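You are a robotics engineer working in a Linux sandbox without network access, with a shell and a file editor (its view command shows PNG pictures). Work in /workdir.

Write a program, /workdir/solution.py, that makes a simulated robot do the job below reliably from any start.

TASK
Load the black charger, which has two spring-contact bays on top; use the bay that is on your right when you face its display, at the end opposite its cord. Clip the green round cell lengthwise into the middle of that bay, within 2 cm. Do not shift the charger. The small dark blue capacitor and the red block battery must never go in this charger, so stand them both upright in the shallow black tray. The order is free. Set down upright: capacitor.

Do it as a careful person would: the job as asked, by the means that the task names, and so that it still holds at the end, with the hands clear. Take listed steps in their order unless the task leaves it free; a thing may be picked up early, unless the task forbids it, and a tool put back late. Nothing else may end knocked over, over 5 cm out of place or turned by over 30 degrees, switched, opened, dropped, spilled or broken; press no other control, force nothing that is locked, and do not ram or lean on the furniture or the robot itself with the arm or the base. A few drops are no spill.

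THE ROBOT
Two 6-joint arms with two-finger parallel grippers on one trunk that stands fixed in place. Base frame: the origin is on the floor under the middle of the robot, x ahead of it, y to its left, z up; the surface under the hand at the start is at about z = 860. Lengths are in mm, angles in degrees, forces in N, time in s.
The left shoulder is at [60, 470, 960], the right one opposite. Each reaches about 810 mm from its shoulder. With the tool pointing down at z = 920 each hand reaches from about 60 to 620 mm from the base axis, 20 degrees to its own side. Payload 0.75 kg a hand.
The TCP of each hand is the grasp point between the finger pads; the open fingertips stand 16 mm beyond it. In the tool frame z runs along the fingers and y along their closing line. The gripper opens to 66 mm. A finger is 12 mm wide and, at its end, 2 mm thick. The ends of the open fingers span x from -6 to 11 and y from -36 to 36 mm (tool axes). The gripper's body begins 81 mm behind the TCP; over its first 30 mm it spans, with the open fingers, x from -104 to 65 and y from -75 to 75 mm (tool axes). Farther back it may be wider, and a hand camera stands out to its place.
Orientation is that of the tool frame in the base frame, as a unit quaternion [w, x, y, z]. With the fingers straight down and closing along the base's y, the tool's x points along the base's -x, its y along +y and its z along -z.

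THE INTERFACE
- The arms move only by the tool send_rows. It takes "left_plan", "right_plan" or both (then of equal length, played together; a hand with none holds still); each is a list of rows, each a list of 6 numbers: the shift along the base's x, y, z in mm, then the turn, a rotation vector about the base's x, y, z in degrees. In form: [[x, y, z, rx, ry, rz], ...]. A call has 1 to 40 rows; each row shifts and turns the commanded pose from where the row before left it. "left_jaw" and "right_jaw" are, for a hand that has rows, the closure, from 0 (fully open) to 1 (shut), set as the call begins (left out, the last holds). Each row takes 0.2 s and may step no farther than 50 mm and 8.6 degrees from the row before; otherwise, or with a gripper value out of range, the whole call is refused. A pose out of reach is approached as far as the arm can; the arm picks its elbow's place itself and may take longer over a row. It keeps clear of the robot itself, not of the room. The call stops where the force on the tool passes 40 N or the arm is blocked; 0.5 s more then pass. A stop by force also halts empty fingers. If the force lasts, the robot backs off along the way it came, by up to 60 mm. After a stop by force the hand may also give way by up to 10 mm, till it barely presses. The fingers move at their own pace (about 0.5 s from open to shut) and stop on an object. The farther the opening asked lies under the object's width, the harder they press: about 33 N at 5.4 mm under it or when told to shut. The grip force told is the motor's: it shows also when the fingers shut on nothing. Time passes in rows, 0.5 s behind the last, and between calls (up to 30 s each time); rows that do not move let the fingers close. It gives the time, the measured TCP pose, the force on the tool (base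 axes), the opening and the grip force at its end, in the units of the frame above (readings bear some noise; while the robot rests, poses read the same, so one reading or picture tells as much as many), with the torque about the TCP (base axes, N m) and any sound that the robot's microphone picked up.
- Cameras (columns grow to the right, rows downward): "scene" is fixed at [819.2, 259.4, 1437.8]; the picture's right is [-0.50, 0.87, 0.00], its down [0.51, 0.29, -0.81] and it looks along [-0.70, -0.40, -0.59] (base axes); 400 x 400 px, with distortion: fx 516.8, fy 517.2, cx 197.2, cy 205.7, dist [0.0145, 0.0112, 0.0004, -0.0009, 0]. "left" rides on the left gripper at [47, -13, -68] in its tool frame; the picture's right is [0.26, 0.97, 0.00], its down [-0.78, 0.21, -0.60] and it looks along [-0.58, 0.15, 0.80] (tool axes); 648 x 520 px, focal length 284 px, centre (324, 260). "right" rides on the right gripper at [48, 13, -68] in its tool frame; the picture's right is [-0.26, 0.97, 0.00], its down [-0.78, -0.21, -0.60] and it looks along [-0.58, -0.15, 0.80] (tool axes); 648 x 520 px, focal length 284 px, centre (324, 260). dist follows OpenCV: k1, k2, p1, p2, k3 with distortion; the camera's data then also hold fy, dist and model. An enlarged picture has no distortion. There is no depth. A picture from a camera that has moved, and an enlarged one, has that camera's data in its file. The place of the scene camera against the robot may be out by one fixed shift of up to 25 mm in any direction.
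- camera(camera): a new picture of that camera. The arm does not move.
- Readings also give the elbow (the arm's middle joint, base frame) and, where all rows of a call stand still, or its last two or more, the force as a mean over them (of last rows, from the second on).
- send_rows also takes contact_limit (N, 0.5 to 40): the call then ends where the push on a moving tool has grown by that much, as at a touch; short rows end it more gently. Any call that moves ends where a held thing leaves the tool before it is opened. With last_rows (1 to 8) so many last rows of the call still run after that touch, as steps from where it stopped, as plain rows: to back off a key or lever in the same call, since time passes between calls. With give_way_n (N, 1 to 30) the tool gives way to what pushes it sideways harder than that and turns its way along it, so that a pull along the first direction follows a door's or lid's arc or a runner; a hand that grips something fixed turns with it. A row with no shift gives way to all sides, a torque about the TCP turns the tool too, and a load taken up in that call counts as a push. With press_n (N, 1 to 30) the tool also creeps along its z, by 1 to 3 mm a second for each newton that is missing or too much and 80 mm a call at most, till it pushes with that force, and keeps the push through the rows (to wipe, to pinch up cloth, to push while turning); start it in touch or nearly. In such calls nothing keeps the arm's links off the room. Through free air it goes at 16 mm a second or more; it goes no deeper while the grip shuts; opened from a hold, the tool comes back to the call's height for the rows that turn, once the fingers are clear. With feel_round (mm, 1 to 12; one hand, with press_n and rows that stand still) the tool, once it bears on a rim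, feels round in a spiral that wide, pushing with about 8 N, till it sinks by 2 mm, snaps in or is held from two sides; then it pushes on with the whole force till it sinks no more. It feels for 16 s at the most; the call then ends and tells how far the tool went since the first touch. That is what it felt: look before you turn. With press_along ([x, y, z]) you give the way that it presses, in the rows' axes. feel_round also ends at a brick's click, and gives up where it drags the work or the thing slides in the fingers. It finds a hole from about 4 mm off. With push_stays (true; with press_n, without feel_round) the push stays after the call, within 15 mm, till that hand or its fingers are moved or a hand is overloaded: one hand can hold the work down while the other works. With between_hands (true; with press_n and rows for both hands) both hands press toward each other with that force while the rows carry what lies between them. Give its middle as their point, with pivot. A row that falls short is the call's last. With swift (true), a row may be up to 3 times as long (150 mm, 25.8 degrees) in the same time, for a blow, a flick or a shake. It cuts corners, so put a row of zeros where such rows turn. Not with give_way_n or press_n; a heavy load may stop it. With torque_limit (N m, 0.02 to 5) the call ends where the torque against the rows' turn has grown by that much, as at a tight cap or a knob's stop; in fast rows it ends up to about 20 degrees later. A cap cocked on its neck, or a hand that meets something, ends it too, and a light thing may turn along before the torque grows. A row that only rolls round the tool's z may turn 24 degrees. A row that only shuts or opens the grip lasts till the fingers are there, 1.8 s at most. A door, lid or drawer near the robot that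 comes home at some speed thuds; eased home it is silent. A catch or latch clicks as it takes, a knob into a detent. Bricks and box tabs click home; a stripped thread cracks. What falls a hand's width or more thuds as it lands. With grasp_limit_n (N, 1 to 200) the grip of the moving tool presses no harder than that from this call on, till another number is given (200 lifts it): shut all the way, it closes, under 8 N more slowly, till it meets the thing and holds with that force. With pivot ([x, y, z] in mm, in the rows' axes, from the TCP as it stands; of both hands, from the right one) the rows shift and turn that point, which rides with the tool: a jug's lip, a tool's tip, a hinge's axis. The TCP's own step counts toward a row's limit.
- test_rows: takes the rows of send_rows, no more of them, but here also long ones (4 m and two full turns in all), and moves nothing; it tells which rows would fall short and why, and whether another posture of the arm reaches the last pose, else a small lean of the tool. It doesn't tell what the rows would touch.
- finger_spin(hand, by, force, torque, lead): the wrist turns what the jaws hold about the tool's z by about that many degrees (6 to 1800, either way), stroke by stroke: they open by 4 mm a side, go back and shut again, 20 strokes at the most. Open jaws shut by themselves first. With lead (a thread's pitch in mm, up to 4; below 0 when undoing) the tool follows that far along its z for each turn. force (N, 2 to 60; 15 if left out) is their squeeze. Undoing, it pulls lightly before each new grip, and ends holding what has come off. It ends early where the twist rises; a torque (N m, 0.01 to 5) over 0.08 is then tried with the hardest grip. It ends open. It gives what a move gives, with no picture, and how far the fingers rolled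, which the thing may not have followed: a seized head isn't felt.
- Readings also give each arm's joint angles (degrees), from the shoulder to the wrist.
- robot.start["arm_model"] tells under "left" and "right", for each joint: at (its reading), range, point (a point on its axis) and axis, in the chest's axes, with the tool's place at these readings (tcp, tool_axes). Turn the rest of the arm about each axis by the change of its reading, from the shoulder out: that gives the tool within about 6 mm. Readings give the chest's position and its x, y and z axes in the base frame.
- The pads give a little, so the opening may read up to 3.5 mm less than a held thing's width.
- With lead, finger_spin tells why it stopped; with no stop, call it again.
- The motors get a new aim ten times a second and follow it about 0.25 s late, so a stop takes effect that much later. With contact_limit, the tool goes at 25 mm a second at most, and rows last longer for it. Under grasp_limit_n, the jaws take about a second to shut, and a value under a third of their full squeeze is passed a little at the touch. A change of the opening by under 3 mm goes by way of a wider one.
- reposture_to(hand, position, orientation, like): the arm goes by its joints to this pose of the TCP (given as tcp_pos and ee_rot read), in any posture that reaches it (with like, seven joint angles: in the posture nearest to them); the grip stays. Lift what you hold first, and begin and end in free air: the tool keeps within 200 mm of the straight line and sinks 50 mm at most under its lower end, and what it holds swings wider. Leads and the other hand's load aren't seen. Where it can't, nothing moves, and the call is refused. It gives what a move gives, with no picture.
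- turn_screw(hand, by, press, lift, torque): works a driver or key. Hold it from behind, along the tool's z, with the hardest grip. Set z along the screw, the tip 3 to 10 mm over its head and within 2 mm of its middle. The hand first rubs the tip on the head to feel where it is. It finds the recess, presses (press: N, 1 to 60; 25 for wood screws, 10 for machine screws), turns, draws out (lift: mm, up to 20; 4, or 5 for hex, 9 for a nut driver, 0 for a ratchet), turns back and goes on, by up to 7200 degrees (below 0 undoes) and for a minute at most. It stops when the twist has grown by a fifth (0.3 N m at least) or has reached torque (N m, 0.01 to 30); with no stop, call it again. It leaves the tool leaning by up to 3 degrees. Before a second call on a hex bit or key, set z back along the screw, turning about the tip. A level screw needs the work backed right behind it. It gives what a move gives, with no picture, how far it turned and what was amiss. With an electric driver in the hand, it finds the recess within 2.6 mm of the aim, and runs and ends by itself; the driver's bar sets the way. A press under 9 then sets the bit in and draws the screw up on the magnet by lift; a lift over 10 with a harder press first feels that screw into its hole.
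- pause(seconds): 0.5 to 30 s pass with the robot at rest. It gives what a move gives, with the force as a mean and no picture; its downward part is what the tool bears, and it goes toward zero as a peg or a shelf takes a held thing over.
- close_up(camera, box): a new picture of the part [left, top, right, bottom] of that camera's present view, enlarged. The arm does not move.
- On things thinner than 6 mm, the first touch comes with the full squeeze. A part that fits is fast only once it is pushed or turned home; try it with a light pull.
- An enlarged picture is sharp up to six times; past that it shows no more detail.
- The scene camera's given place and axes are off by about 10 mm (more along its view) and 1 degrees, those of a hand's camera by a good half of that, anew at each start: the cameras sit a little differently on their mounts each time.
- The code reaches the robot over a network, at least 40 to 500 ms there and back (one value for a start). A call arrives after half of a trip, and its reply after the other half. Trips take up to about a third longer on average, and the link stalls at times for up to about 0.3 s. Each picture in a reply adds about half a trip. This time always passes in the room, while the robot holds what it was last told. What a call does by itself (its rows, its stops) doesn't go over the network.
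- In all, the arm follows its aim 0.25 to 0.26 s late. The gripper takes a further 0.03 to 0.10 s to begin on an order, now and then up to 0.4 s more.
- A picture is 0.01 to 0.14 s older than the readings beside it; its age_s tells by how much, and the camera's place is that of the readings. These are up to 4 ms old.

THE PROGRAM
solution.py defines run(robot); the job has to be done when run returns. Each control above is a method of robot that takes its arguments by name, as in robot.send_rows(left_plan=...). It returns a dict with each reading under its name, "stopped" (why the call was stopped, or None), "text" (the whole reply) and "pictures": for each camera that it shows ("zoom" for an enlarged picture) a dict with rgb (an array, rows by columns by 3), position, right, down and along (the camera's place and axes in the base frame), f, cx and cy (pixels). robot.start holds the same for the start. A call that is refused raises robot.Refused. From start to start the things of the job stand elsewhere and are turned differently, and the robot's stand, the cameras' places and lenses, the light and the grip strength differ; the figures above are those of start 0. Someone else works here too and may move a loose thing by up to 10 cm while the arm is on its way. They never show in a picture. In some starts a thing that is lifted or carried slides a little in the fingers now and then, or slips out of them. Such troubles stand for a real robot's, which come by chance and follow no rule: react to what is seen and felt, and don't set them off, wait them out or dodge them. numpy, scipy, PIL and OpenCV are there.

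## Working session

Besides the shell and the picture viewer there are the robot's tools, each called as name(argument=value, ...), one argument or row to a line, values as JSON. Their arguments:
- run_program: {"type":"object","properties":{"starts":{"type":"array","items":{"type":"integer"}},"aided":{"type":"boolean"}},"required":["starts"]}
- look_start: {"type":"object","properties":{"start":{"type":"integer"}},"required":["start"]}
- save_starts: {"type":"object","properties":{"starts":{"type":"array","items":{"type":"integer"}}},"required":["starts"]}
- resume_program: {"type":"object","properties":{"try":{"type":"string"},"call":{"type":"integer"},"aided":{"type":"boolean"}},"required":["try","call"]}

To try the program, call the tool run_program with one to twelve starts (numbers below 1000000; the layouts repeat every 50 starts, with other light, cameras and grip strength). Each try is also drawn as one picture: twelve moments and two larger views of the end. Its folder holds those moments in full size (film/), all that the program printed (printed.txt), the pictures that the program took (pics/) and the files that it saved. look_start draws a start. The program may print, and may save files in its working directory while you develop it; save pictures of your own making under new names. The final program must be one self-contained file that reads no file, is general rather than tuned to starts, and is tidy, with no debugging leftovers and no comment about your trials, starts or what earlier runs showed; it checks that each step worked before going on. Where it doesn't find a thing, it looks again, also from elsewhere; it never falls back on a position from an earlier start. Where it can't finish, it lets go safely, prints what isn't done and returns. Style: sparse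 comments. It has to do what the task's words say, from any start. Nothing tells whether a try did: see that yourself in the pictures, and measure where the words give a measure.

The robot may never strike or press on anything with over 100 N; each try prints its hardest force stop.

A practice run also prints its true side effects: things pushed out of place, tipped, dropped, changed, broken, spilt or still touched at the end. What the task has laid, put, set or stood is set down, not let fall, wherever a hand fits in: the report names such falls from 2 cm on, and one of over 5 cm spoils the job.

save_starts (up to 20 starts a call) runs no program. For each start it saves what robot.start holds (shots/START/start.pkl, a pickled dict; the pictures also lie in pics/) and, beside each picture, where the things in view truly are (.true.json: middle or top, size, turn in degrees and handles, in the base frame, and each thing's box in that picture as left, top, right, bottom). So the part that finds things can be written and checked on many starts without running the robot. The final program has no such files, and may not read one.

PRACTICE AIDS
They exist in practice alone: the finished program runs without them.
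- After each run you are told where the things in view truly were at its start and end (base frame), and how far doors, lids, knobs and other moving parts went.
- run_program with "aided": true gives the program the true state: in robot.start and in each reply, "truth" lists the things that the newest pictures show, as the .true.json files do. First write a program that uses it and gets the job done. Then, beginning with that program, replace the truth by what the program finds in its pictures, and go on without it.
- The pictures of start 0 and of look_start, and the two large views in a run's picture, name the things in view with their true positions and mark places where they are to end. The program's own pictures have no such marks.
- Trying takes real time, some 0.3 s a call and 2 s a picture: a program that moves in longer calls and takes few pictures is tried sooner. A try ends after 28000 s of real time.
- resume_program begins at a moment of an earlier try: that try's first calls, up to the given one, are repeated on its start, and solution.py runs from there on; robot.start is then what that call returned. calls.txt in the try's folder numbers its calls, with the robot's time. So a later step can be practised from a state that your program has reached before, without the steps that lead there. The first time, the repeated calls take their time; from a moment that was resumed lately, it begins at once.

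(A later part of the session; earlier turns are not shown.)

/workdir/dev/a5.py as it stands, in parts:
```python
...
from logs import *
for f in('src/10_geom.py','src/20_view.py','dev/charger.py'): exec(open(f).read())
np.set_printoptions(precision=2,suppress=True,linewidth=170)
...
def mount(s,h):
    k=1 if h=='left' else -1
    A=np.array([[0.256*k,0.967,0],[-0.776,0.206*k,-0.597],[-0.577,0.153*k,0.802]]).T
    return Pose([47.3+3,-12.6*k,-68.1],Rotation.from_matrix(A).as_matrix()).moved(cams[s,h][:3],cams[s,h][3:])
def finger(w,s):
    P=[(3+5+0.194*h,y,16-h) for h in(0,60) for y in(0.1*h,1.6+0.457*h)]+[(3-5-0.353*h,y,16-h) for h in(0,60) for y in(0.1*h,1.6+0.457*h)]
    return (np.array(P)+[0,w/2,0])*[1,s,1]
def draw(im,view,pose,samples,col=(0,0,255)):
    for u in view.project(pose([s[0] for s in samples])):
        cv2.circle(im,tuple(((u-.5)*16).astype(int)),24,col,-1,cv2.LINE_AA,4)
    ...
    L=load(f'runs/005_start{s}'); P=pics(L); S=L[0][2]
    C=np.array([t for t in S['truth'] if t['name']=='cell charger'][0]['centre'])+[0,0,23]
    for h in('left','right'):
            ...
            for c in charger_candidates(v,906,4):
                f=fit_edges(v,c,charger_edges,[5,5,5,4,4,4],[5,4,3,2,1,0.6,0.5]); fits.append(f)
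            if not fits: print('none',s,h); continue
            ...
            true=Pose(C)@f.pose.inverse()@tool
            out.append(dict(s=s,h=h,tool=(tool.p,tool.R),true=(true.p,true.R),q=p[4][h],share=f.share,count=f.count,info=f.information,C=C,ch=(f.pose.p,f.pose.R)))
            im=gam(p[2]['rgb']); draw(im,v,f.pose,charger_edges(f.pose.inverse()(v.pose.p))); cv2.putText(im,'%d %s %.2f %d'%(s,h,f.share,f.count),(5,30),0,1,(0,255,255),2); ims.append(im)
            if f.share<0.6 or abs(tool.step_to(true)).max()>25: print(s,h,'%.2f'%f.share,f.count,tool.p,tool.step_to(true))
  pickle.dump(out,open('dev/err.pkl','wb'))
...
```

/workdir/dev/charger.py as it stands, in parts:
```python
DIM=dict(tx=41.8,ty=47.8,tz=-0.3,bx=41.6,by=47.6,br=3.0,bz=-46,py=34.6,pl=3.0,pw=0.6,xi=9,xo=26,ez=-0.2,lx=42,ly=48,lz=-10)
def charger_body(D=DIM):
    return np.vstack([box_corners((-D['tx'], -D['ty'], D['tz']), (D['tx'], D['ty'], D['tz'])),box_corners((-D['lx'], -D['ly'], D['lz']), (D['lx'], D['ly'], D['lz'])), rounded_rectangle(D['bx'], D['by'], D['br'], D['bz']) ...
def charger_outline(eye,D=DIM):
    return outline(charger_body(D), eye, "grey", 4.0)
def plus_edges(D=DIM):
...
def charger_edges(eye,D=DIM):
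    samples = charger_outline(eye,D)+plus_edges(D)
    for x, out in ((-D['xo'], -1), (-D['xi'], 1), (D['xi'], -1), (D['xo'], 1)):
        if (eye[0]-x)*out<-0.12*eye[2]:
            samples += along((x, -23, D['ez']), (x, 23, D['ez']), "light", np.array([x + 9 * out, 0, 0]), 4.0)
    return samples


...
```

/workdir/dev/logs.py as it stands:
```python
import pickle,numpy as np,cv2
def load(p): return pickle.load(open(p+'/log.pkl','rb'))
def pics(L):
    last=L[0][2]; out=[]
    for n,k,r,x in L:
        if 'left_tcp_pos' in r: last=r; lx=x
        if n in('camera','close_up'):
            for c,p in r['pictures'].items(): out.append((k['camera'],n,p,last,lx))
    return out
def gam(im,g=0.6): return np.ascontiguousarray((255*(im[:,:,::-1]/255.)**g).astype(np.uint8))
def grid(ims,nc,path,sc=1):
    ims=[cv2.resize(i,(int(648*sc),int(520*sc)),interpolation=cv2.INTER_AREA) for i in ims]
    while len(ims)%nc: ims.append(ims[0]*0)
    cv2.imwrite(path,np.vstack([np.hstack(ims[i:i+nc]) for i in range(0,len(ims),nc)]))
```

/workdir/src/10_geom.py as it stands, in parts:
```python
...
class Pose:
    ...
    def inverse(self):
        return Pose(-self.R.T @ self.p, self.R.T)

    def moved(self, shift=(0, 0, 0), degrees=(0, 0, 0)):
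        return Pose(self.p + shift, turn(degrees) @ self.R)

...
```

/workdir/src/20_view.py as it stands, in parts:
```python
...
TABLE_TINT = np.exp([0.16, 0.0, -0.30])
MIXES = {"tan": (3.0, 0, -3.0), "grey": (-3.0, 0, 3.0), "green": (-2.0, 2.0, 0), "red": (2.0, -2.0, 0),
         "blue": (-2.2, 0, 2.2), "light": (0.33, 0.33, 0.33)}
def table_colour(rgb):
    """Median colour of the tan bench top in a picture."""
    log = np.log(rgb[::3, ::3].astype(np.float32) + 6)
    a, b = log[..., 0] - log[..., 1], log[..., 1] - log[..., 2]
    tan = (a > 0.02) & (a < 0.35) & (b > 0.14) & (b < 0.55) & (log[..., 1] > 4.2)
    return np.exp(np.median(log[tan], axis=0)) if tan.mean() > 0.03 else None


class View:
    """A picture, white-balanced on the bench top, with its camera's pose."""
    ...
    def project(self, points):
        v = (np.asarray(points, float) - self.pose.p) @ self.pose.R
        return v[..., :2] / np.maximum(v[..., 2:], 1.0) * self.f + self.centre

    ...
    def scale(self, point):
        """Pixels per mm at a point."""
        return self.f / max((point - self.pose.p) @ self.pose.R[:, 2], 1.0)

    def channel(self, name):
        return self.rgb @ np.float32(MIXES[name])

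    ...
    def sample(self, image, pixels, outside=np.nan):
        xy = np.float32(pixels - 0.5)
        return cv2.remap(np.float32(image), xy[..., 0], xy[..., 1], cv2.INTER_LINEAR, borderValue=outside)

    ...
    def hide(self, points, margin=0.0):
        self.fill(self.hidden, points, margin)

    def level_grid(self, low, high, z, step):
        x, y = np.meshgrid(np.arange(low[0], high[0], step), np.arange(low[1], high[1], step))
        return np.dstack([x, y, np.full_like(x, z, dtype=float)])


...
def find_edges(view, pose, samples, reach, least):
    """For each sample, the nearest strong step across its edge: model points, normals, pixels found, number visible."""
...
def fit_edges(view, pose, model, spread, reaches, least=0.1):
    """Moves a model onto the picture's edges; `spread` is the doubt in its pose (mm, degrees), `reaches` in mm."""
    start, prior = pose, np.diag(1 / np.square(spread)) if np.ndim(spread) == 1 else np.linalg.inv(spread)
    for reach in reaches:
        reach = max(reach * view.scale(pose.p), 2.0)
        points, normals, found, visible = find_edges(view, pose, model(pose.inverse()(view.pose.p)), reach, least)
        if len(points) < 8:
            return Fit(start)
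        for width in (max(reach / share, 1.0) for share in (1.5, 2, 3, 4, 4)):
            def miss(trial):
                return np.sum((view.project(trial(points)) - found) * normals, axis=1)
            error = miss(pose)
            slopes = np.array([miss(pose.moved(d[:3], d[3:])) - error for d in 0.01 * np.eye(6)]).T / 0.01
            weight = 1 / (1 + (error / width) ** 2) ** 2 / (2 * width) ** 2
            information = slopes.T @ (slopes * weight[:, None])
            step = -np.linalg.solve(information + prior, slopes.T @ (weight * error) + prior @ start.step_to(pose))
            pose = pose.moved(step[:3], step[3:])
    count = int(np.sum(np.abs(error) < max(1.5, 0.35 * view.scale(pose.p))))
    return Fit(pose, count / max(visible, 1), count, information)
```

View /workdir/dev/t.png

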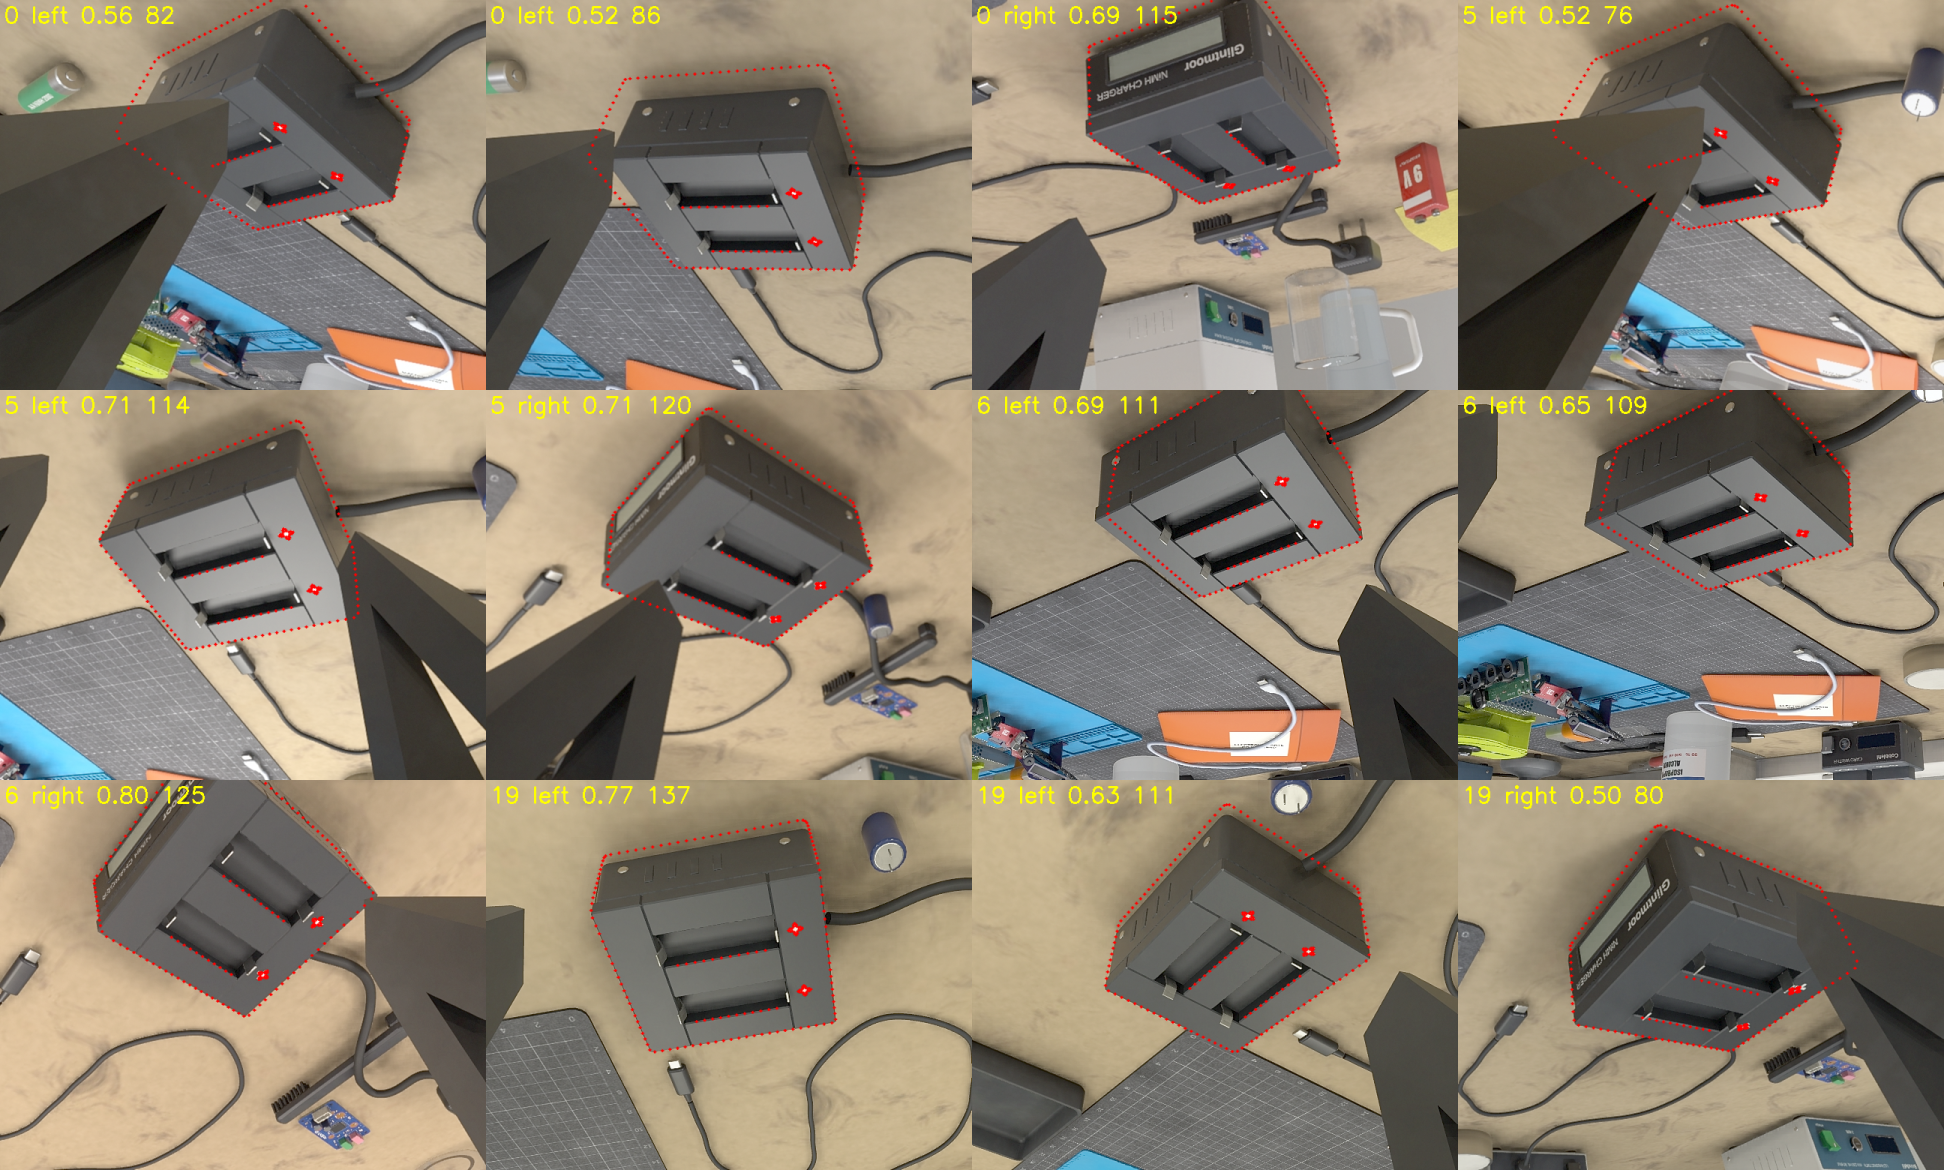

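```bash
cd /workdir; python3 - <<'E'
s=open('src/20_view.py').read()
s=s.replace('"tan": (3.0, 0, -3.0), "grey": (-3.0, 0, 3.0)','"grey": (-2.0, 0, 1.5)')
s=s.replace("weight = 1 / (1 + (error / width) ** 2) ** 2 / (2 * width) ** 2","weight = 1 / (1 + (error / width) ** 2) ** 2 / (3 + width)")
s=s.replace("for share in (1.5, 2, 3, 4, 4)","for share in (1, 1.5, 2, 3, 4)")
open('src/20_view.py','w').write(s)
s=open('dev/a5.py').read()
s=s.replace("f=fit_edges(v,c,charger_edges,[5,5,5,4,4,4],[5,4,3,2,1,0.6,0.5])","f=fit_edges(v,c,lambda e:charger_outline(e)+plus_edges()[::2],[12,12,12,5,5,5],[10,8,5]); f=fit_edges(v,f.pose,charger_edges,[10,10,10,4,4,4],[3,2,1,0.6,0.5])")
s=s.replace("if f.share<0.6 or","if f.share<0.5 or")
s=s.replace("ch=(f.pose.p,f.pose.R)","ch=(f.pose.p,f.pose.R),idx=[id(x) for x in P].index(id(p))")
open('dev/a5.py','w').write(s)
E
time python3 dev/a5.py
cat > dev/a6.py <<'E'
# fit the charger's dimensions over the good views
import sys; sys.path.insert(0,'dev')
from a5 import *
from scipy.optimize import least_squares
O=[o for o in pickle.load(open('dev/err.pkl','rb')) if o['share']>0.68 and o['count']>100][::2]
V=[]
for s in (0,5,6,19):
    L=load(f'runs/005_start{s}'); P=pics(L); S=L[0][2]
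    for o in O:
        if o['s']!=s: continue
        h=o['h']; p=P[o['idx']]; tool=Pose(*o['tool']); v=View(p[2],tool@mount(s,h),table_colour(S['pictures'][h]['rgb']))
        for k in(1,-1): v.hide(tool(finger(66,k)),4)
        V.append([v,Pose(*o['ch'])])
print(len(V))
D=dict(DIM); names=['tx','ty','bx','by','bz','py','pl','pw','xi','xo','ez','lz','br']
def score(D,V):
    r=[]
    for x in V:
        v,pose=x; f=fit_edges(v,pose,lambda e:charger_edges(e,D),[10,10,10,4,4,4],[1.5,0.7]); x[1]=f.pose
        sm=charger_edges(f.pose.inverse()(v.pose.p),D)
        pts,n,found,vis=find_edges(v,f.pose,sm,2*v.scale(pose.p),0.1)
        e=np.sum((found-v.project(f.pose(pts)))*n,1)/v.scale(pose.p); eye=f.pose.inverse()(v.pose.p)
        r+=[(*p,x,*eye) for p,x in zip(pts,e)]
    return np.array(r)
import json
if len(sys.argv)>1: D.update(json.loads(sys.argv[1]))
score(D,V); r=score(D,V); x,y,z,e=r[:,:4].T
for n,m in dict(topx=(z>-1)&(abs(x)>41)&(abs(y)<45),topy=(z>-1)&(abs(y)>47)&(abs(x)<39),lidx=(abs(z+10)<1)&(abs(y)<45),lidy=(abs(z+10)<1)&(abs(x)<39),botx=(z<-38)&(abs(y)<42),boty=(z<-38)&(abs(x)<36),vert_up=(z<-1)&(z>-9),vert=(z<-14)&(z>-26),vertlow=(z<-26)&(z>-38),plus=(z==0)&(y>30)&(abs(x)<22),bi=(abs(abs(x)-D['xi'])<.1)&(abs(y)<25)&(z>-2),bo=(abs(abs(x)-D['xo'])<.1)&(abs(y)<25)&(z>-2)).items():
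    if m.sum(): print(n,m.sum(),np.percentile(e[m],[10,30,50,70,90]))
print(np.median(abs(e)))
ims=[]
for v,pose in V[1::7][:6]:
    im=np.ascontiguousarray(np.uint8(np.clip(v.rgb[:,:,::-1]*0.7,0,1)**0.6*255)); draw(im,v,pose,charger_edges(pose.inverse()(v.pose.p),D)); ims.append(im)
grid(ims,3,'dev/t.png')
E
time python3 dev/a6.py
```

```text
0 left 0.68 115 [ 441.6  185.5 1068.8] [ -0.18  25.83 -14.14 -10.97   1.35  -2.42]
0 right 0.49 81 [ 331.9  -24.7 1004. ] [-29.28  11.88  -7.18   5.01  -6.19  -0.99]
0 right 0.55 97 [ 289.8 -137.8 1009.5] [-30.95  10.82  23.     2.15  -2.12  -5.37]
0 right 0.56 98 [ 309.7   25.2 1031.1] [-31.94   5.88 -15.3    6.73  -7.29   1.53]
0 right 0.47 84 [ 273.5   46.7 1030. ] [-32.08  11.44 -17.16   5.55  -6.05   0.64]
5 left 0.70 118 [ 415.4  173.9 1085.4] [ -2.76  26.61 -15.58  -8.51   1.68   2.79]
5 left 0.42 70 [ 279.9  111.2 1048.6] [-28.68  -0.47 -18.    -1.49  -4.43   3.49]
5 left 0.56 98 [ 262.9   71.5 1048.4] [-8.44 34.53 22.42 -5.26  5.98 -0.05]
5 left 0.58 90 [ 288.6  133.8 1028.8] [-11.09   0.29  29.29   0.97   5.05   5.23]
5 right 0.66 89 [ 385.3 -163.1 1120.6] [  79.86  376.31    7.99    2.9    -5.2  -177.53]
none 5 right
none 5 right
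none 5 right
6 left 0.76 115 [ 286.9  156.  1075.7] [-2.77  2.8  25.16 -1.31 -0.95 -1.57]
6 left 0.50 88 [ 279.7  113.  1048.3] [-18.27 -40.35  41.38   6.59  -0.1    4.23]
6 left 0.62 105 [ 283.4  137.4 1017.2] [-9.51  6.7  25.53 -1.94 -0.52 -3.12]
6 left 0.55 96 [ 263.3   72.7 1045.6] [-7.55 23.52 25.69 -5.18 -0.25 -4.16]
6 left 0.55 83 [ 287.7  133.8 1027.1] [-11.29 -11.31  30.95   3.64  -0.65   2.03]
6 right 0.51 75 [ 384.1 -163.2 1120.5] [  78.94  368.82    9.54    1.86  -12.23 -178.04]
6 right 0.60 98 [ 287.9  -56.1 1000.2] [-21.29  16.01  32.52   3.07   2.69   0.38]
6 right 0.26 30 [ 345.9 -171.  1032.5] [ -63.19 -262.49  -35.81    5.48   -5.11   42.91]
6 right 0.51 72 [ 289.4   30.3 1005. ] [-25.68  16.61 -16.45   2.56  -8.78   0.21]
19 left 0.65 110 [ 490.6  236.  1066.1] [  2.05  26.14 -19.09  -6.72  -0.1   -3.59]
19 left 0.43 76 [ 317.9  187.9 1052.4] [-18.     4.51   0.04   2.27  -3.31  -2.65]
19 left 0.51 89 [ 345.5   82.4 1107.1] [  8.83 -26.96  13.37   6.56   3.82  -0.62]
19 right 0.68 120 [ 394.1  -90.8 1121.1] [  6.06 -30.85  -9.08   4.92   1.36   3.28]
19 right 0.67 101 [ 324.5  -89.8 1069.3] [ -0.21 -25.86   6.36   2.15   1.76   2.98]
19 right 0.54 84 [ 379.3  -11.3 1060.5] [ 193.78  264.83    2.13    6.35   -7.68 -174.89]
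30
topx 770 [-0.26 -0.07  0.01  0.05  0.12]
topy 463 [-0.21 -0.04  0.01  0.1   1.35]
botx 371 [-0.17 -0.07 -0.03  0.    0.06]
boty 321 [-1.59 -0.33 -0.13  0.    0.29]
vert_up 95 [-0.7  -0.14  0.33  0.78  1.5 ]
vert 145 [-1.3  -0.61 -0.07  0.14  0.79]
vertlow 138 [-0.81 -0.11  0.28  0.53  1.13]
plus 1183 [-0.11  0.06  0.15  0.29  0.53]
bi 263 [-0.11 -0.03  0.03  0.1   0.21]
bo 330 [-0.34 -0.24 -0.13  0.02  0.15]
0.14286551092429897
real	0m58.954s
user	0m58.463s
sys	0m0.714s

real	0m4.048s
user	0m3.806s
sys	0m0.391s
```

View /workdir/dev/t.png

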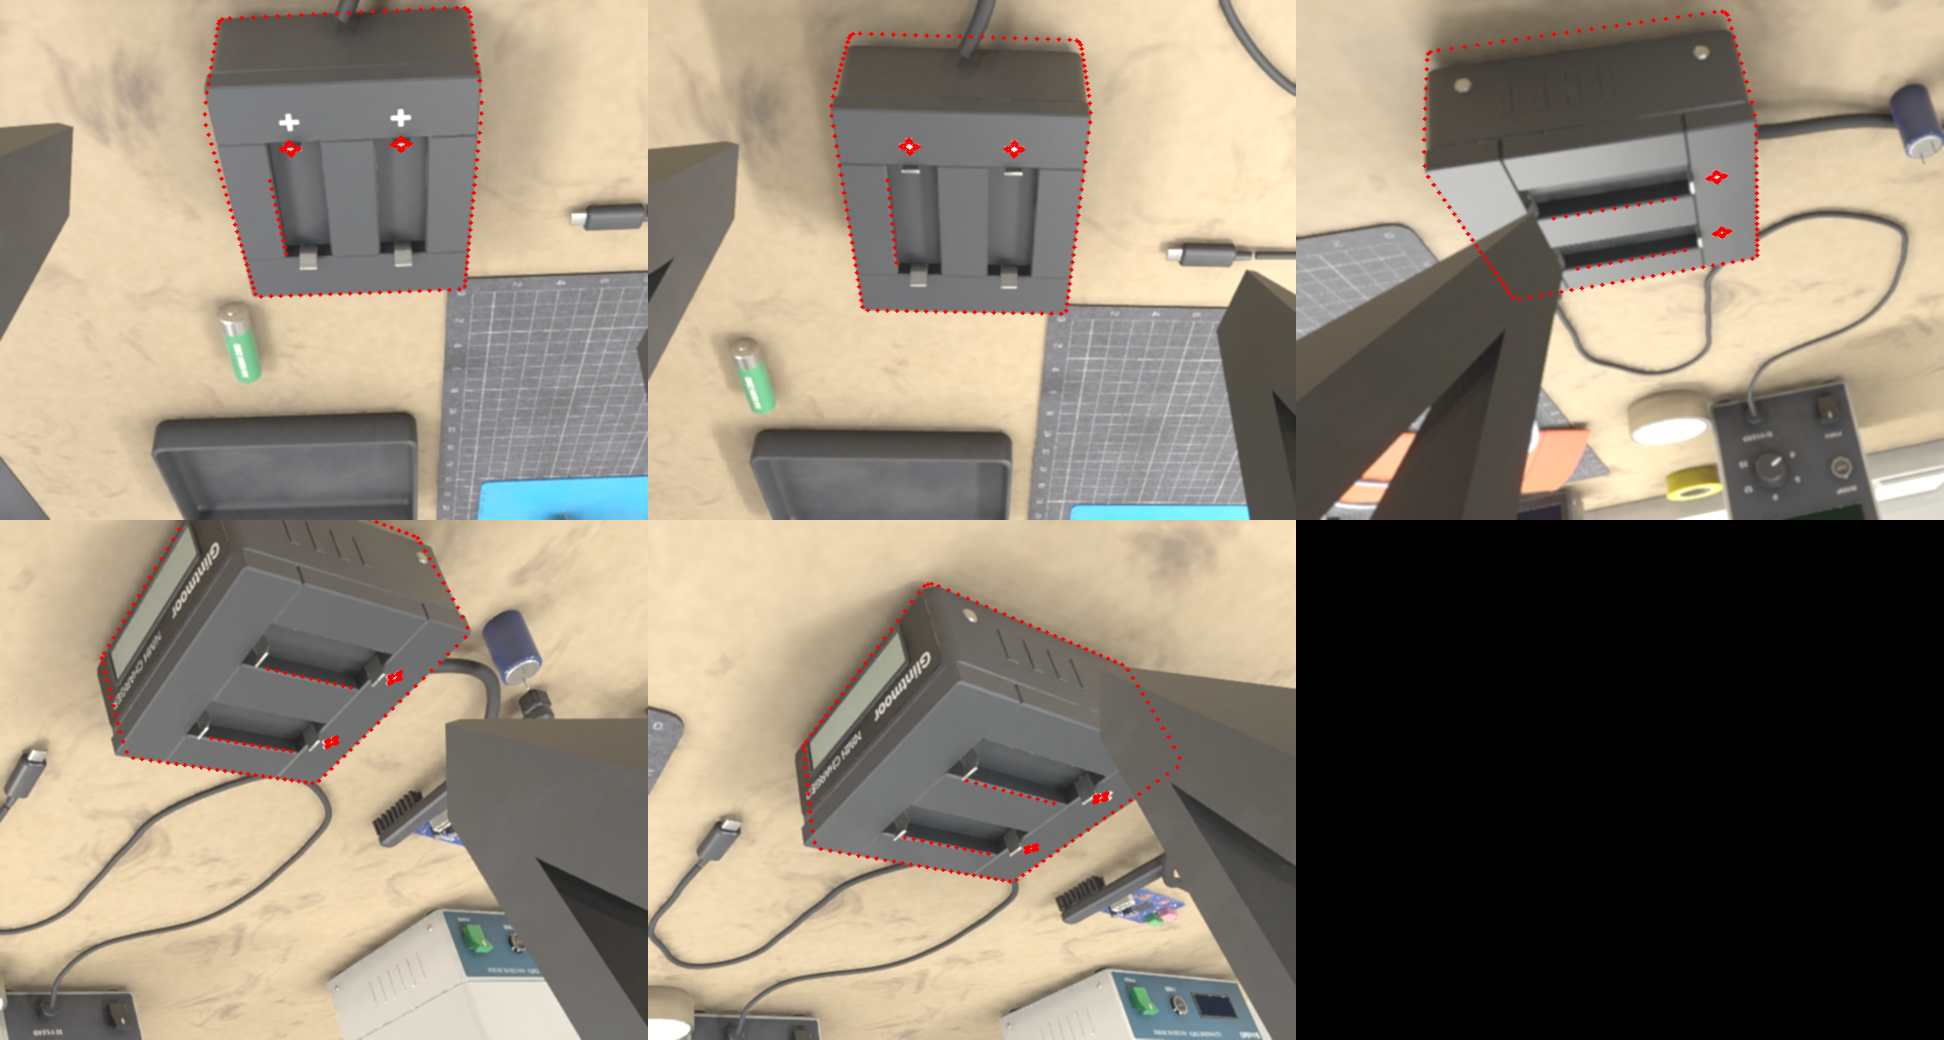

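```bash
cd /workdir; sed -i 's/bz=-46/bz=-41.5/; s/lz=-10/lz=-6/' dev/charger.py; sed -i 's/+\[0,0,23\]/+[0,0,19]/; s/v,906,4/v,902,4/' dev/a5.py; sed -i 's/abs(z+10)/abs(z+6)/g' dev/a6.py; python3 dev/a5.py; python3 dev/a6.py
```

```text
5 right 0.58 72 [ 385.3 -163.1 1120.6] [  62.19  377.82  -11.43    6.48   -8.7  -175.91]
none 5 right
none 5 right
none 5 right
none 5 right
6 right 0.58 85 [ 384.1 -163.2 1120.5] [  64.61  369.73  -10.5     4.74  -15.7  -176.83]
6 right 0.26 30 [ 345.9 -171.  1032.5] [ -55.3  -255.58  -10.1     2.53   -2.95   43.67]
19 right 0.43 68 [ 379.3  -11.3 1060.5] [ 205.82  261.86  -24.34   -4.39   -9.1  -173.76]
50
topx 1166 [-0.14 -0.03  0.02  0.07  0.15]
topy 694 [-0.15 -0.04  0.01  0.09  0.41]
botx 821 [-0.32 -0.08 -0.04 -0.    0.06]
boty 660 [-1.02 -0.18 -0.02  0.09  0.53]
vert_up 160 [-0.64 -0.19  0.16  0.56  1.14]
vert 252 [-0.95 -0.6  -0.18  0.09  0.76]
vertlow 262 [-0.41 -0.03  0.26  0.68  1.22]
plus 1959 [-0.04  0.08  0.16  0.26  0.45]
bi 440 [-0.14  0.01  0.09  0.17  0.68]
bo 551 [-0.34 -0.2  -0.07  0.06  0.29]
0.13628128743598783
```

View /workdir/dev/t.png

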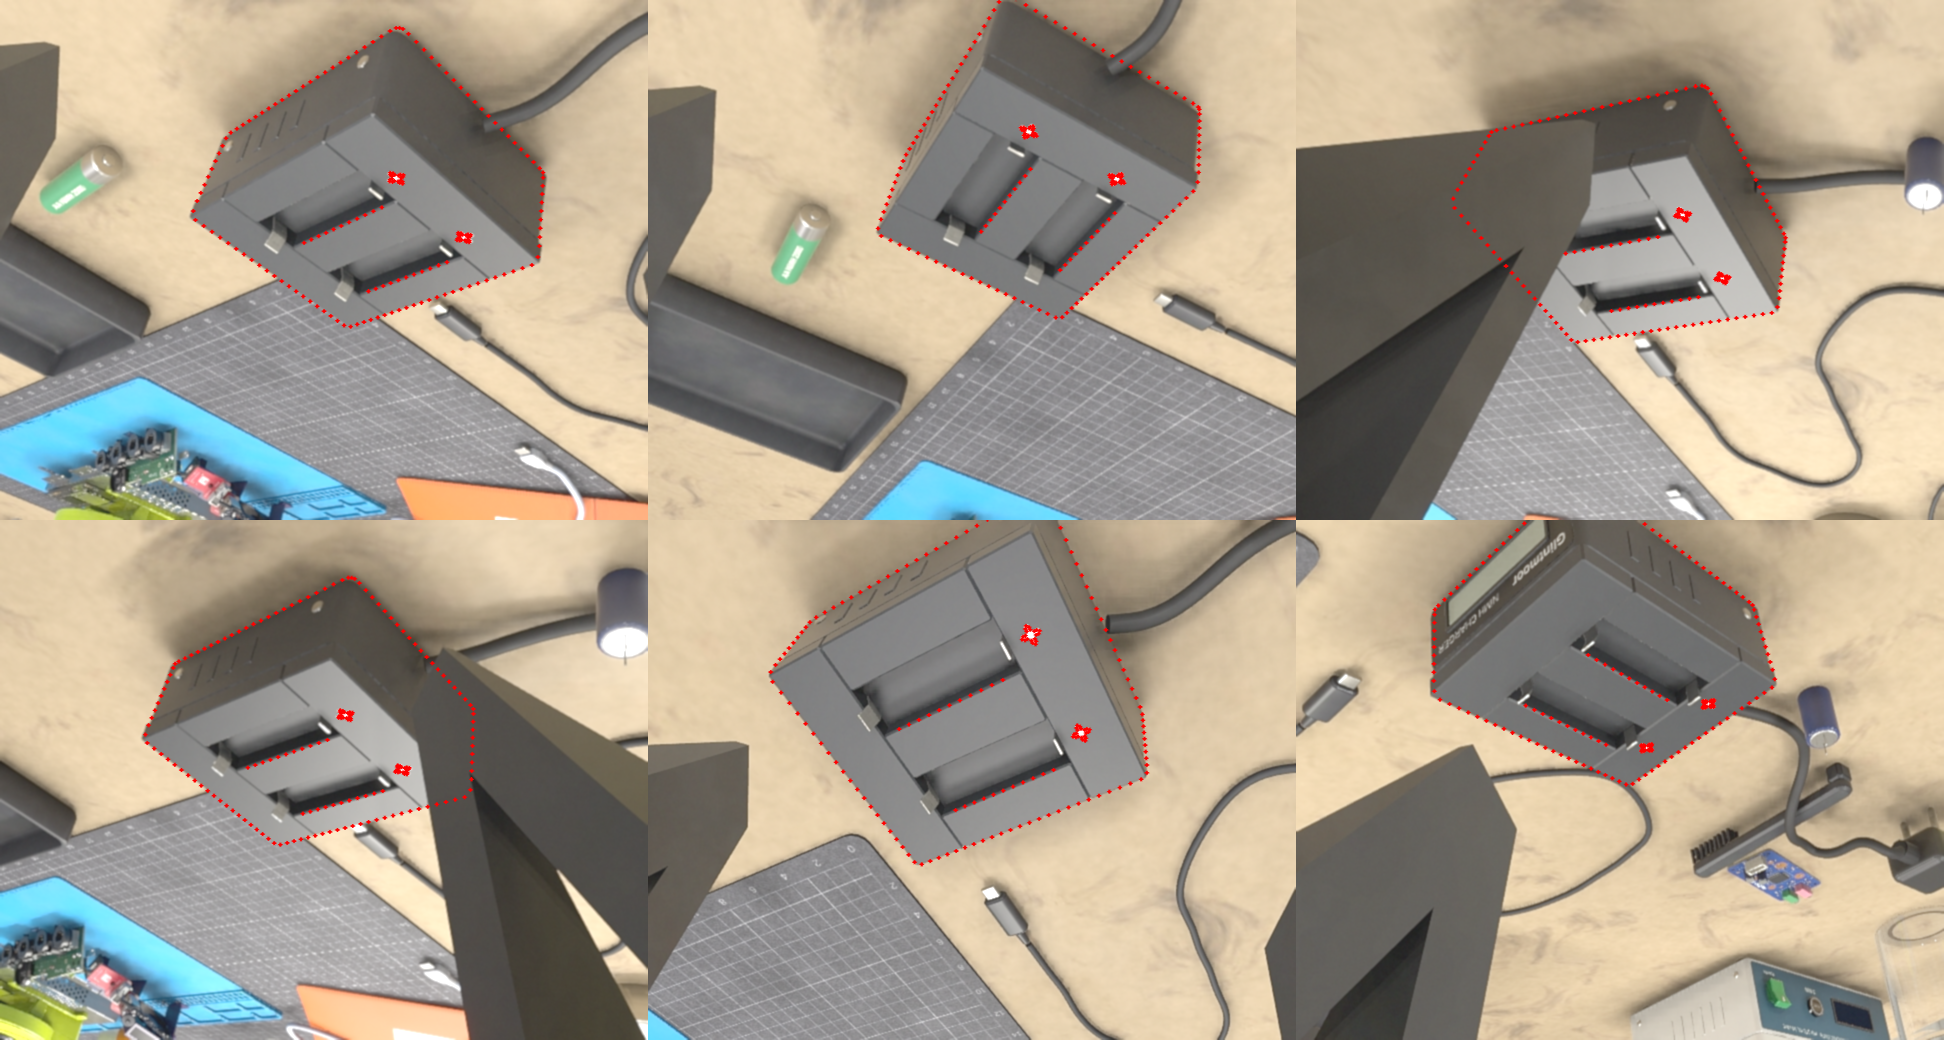

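```bash
cd /workdir; sed -i 's/return outline(charger_body(D), eye, "grey", 4.0)/return [s for s in outline(charger_body(D), eye, "grey", 4.0) if abs(s[1][2]) < 0.3]/' dev/charger.py; cat > dev/a6.py <<'E'
import sys; sys.path.insert(0,'dev')
from a5 import *
O=[o for o in pickle.load(open('dev/err.pkl','rb')) if o['share']>0.66 and o['count']>95]
V=[]
for s in (0,5,6,19):
    L=load(f'runs/005_start{s}'); P=pics(L); S=L[0][2]
    for o in O:
        if o['s']!=s: continue
        h=o['h']; p=P[o['idx']]; tool=Pose(*o['tool']); v=View(p[2],tool@mount(s,h),table_colour(S['pictures'][h]['rgb']))
        for k in(1,-1): v.hide(tool(finger(66,k)),4)
        V.append([v,Pose(*o['ch'])])
    del L,P
print(len(V))
D=dict(DIM); names=['ty','bx','by','bz','py','pl','pw','xi','xo','ez','pz','byo']
def fields(p,D):
    x,y,z=p.T; F={n:np.zeros_like(p) for n in names}
    top=(z>-7)&((abs(x)>41)|(abs(y)>47)); bot=z<-35; plus=(z==0)&(y>30)&(abs(x)<22); bay=(abs(y)<25)&(abs(x)<30)&(z>-3)
    F['ty'][top,1]=np.sign(y[top]); F['bx'][bot,0]=np.sign(x[bot]); F['by'][bot,1]=np.sign(y[bot]); F['byo'][bot,1]=1; F['bz'][bot,2]=1
    F['py'][plus,1]=1; F['pz'][plus,2]=1; d=np.c_[x-17.5*np.sign(x),y-D['py']]
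    for k in(0,1):
        m=plus&(abs(abs(d[:,k])-D['pw'])<.01); F['pw'][m,k]=np.sign(d[m,k]); m=plus&(abs(abs(d[:,k])-D['pl'])<.01); F['pl'][m,k]=np.sign(d[m,k])
    m=bay&(abs(x)<15); F['xi'][m,0]=np.sign(x[m]); m=bay&(abs(x)>15); F['xo'][m,0]=np.sign(x[m]); F['ez'][bay,2]=1
    return F
for it in range(5):
    H=np.eye(len(names))*2; b=np.zeros(len(names)); E=[]
    for x in V:
        v,pose=x; f=fit_edges(v,pose,lambda e:charger_edges(e,D),[10,10,10,4,4,4],[2,1]); x[1]=pose=f.pose
        pts,n,found,vis=find_edges(v,pose,charger_edges(pose.inverse()(v.pose.p),D),1.5*v.scale(pose.p),0.1)
        miss=lambda po,p:np.sum((v.project(po(p))-found)*n,1); e=miss(pose,pts); F=fields(pts,D); E+=list(e/v.scale(pose.p))
        Jd=np.array([miss(pose,pts+0.01*F[k])-e for k in names]).T/0.01
        Jp=np.array([miss(pose.moved(d[:3],d[3:]),pts)-e for d in 0.01*np.eye(6)]).T/0.01
        w=1/(1+(e/1.2)**2); Jd*=w[:,None]; Jp*=w[:,None]; e=e*w
        Q=np.eye(len(e))-Jp@np.linalg.solve(Jp.T@Jp+1e-3*np.eye(6),Jp.T); H+=Jd.T@Q@Jd; b+=Jd.T@Q@e
    st=-np.linalg.solve(H,b)
    for k,x in zip(names,st):
        if k in D: D[k]=round(float(D[k]+x),2)
    D['ly']=D['ty']+.2
    print(np.median(np.abs(E)).round(3),{k:D.get(k,round(float(x),2)) for k,x in zip(names,st)})
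print(np.sqrt(np.diag(np.linalg.inv(H))))
E
python3 dev/a6.py
```

```text
101
0.119 {'ty': 47.79, 'bx': 41.25, 'by': 47.42, 'bz': -40.6, 'py': 34.43, 'pl': 3.07, 'pw': 0.75, 'xi': 8.81, 'xo': 26.18, 'ez': -0.3, 'pz': 0.13, 'byo': -0.0}
0.092 {'ty': 47.77, 'bx': 41.1, 'by': 47.33, 'bz': -39.88, 'py': 34.36, 'pl': 3.09, 'pw': 0.78, 'xi': 8.75, 'xo': 26.21, 'ez': -0.26, 'pz': 0.17, 'byo': 0.03}
0.083 {'ty': 47.73, 'bx': 41.12, 'by': 47.35, 'bz': -39.15, 'py': 34.34, 'pl': 3.09, 'pw': 0.79, 'xi': 8.73, 'xo': 26.2, 'ez': -0.21, 'pz': 0.18, 'byo': 0.03}
0.076 {'ty': 47.71, 'bx': 41.23, 'by': 47.42, 'bz': -38.54, 'py': 34.33, 'pl': 3.09, 'pw': 0.79, 'xi': 8.72, 'xo': 26.2, 'ez': -0.17, 'pz': 0.2, 'byo': 0.02}
0.07 {'ty': 47.71, 'bx': 41.33, 'by': 47.49, 'bz': -38.25, 'py': 34.34, 'pl': 3.09, 'pw': 0.79, 'xi': 8.72, 'xo': 26.21, 'ez': -0.16, 'pz': 0.2, 'byo': 0.01}
[0.03 0.04 0.04 0.06 0.03 0.02 0.01 0.03 0.03 0.04 0.03 0.04]
```

```bash
cd /workdir; sed -i 's/^DIM=.*/DIM=dict(tx=41.8,ty=47.72,tz=-0.3,bx=41.4,by=47.5,br=3.0,bz=-37.8,py=34.34,pl=3.09,pw=0.79,xi=8.72,xo=26.2,ez=-0.15,lx=42,ly=48,lz=-6)/' dev/charger.py; python3 dev/a5.py; python3 dev/a6.py | tail -3
cat > dev/a7.py <<'E'
# triangulate details in the charger's frame by plane sweeps of rectified views
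import sys; sys.path.insert(0,'dev')
from a5 import *
O=[o for o in pickle.load(open('dev/err.pkl','rb')) if o['share']>0.85 and o['count']>110 and o['s']==19]
L=load('runs/005_start19'); P=pics(L); S=L[0][2]; V=[]
for o in O:
    h=o['h']; p=P[o['idx']]; tool=Pose(*o['tool']); v=View(p[2],Pose(*o['ch']).inverse()@tool@mount(19,h),table_colour(S['pictures'][h]['rgb']))
    for k in(1,-1): v.hide((Pose(*o['ch']).inverse()@tool)(finger(66,k)),6)
    v.hide(charger_body(),12); V.append(v)
print(len(V))
for z in np.arange(-44,-36,1.):
    st=[]
    for v in V:
        g=v.level_grid((-130,-60),(-50,90),z,0.5); u=v.project(g); im=np.log(v.sample(v.channel('light'),u)); im[v.sample(v.hidden,u,1)>0]=np.nan
        m=np.isfinite(im); a=np.nan_to_num(im); bl=lambda s:cv2.GaussianBlur(a,(0,0),s)/np.maximum(cv2.GaussianBlur(np.float32(m),(0,0),s),1e-3)
        st.append(np.where(m,bl(1)-bl(5),np.nan))
    st=np.array(st); ok=np.isfinite(st).sum(0)>3; print(z,ok.sum(),(np.nanvar(st[:,ok],0).mean()*1e4).round(3))
ims=[]
for v in V:
    e=v.pose.p
    if len(ims)<4 and e[0]<-90 and abs(e[1])<130:
        y,z=np.meshgrid(np.arange(-36,36,.1),np.arange(12,-12,-.1)); 
        ims.append(np.hstack([v.sample(v.channel('light'),v.project(np.dstack([y*0+x,y,z]))) for x in(-8.7,-21)]))
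        for k in range(0,240,20): ims[-1][k,::8]=1.5
        for k in range(10,720,50): ims[-1][::8,[k,k+720]]=1.5
cv2.imwrite('dev/t.png',np.uint8(np.clip(np.nan_to_num(np.vstack(ims))/1.5,0,1)**0.6*255))
E
python3 dev/a7.py 2>/dev/null
```

```text
0 right 0.70 108 [ 289.8 -137.8 1009.5] [-13.84  25.33  11.04   2.14  -1.86  -5.17]
5 right 0.56 69 [ 385.3 -163.1 1120.6] [  65.28  364.33   -0.93    6.77   -4.49 -177.14]
none 5 right
none 5 right
none 5 right
none 5 right
6 right 0.57 76 [ 384.1 -163.2 1120.5] [  61.08  361.41   -5.71    6.78  -13.67 -177.61]
6 right 0.30 19 [ 345.9 -171.  1032.5] [-185.47 -210.03  -72.88    9.01   -7.19   28.99]
19 right 0.40 53 [ 379.3  -11.3 1060.5] [ 213.32  234.59  -29.81  -10.09   -0.11 -177.19]
0.071 {'ty': 47.73, 'bx': 41.43, 'by': 47.62, 'bz': -38.02, 'py': 34.36, 'pl': 3.09, 'pw': 0.79, 'xi': 8.69, 'xo': 26.24, 'ez': -0.23, 'pz': 0.2, 'byo': -0.03}
0.071 {'ty': 47.73, 'bx': 41.43, 'by': 47.62, 'bz': -38.02, 'py': 34.36, 'pl': 3.09, 'pw': 0.79, 'xi': 8.69, 'xo': 26.24, 'ez': -0.23, 'pz': 0.2, 'byo': -0.03}
[0.03 0.03 0.04 0.06 0.03 0.02 0.01 0.03 0.03 0.04 0.03 0.03]
21
-44.0 45409 0.8
-43.0 45364 0.287
-42.0 45318 0.38
-41.0 45267 0.867
-40.0 45216 1.275
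-39.0 45165 1.582
-38.0 45107 1.819
-37.0 45046 1.994
```

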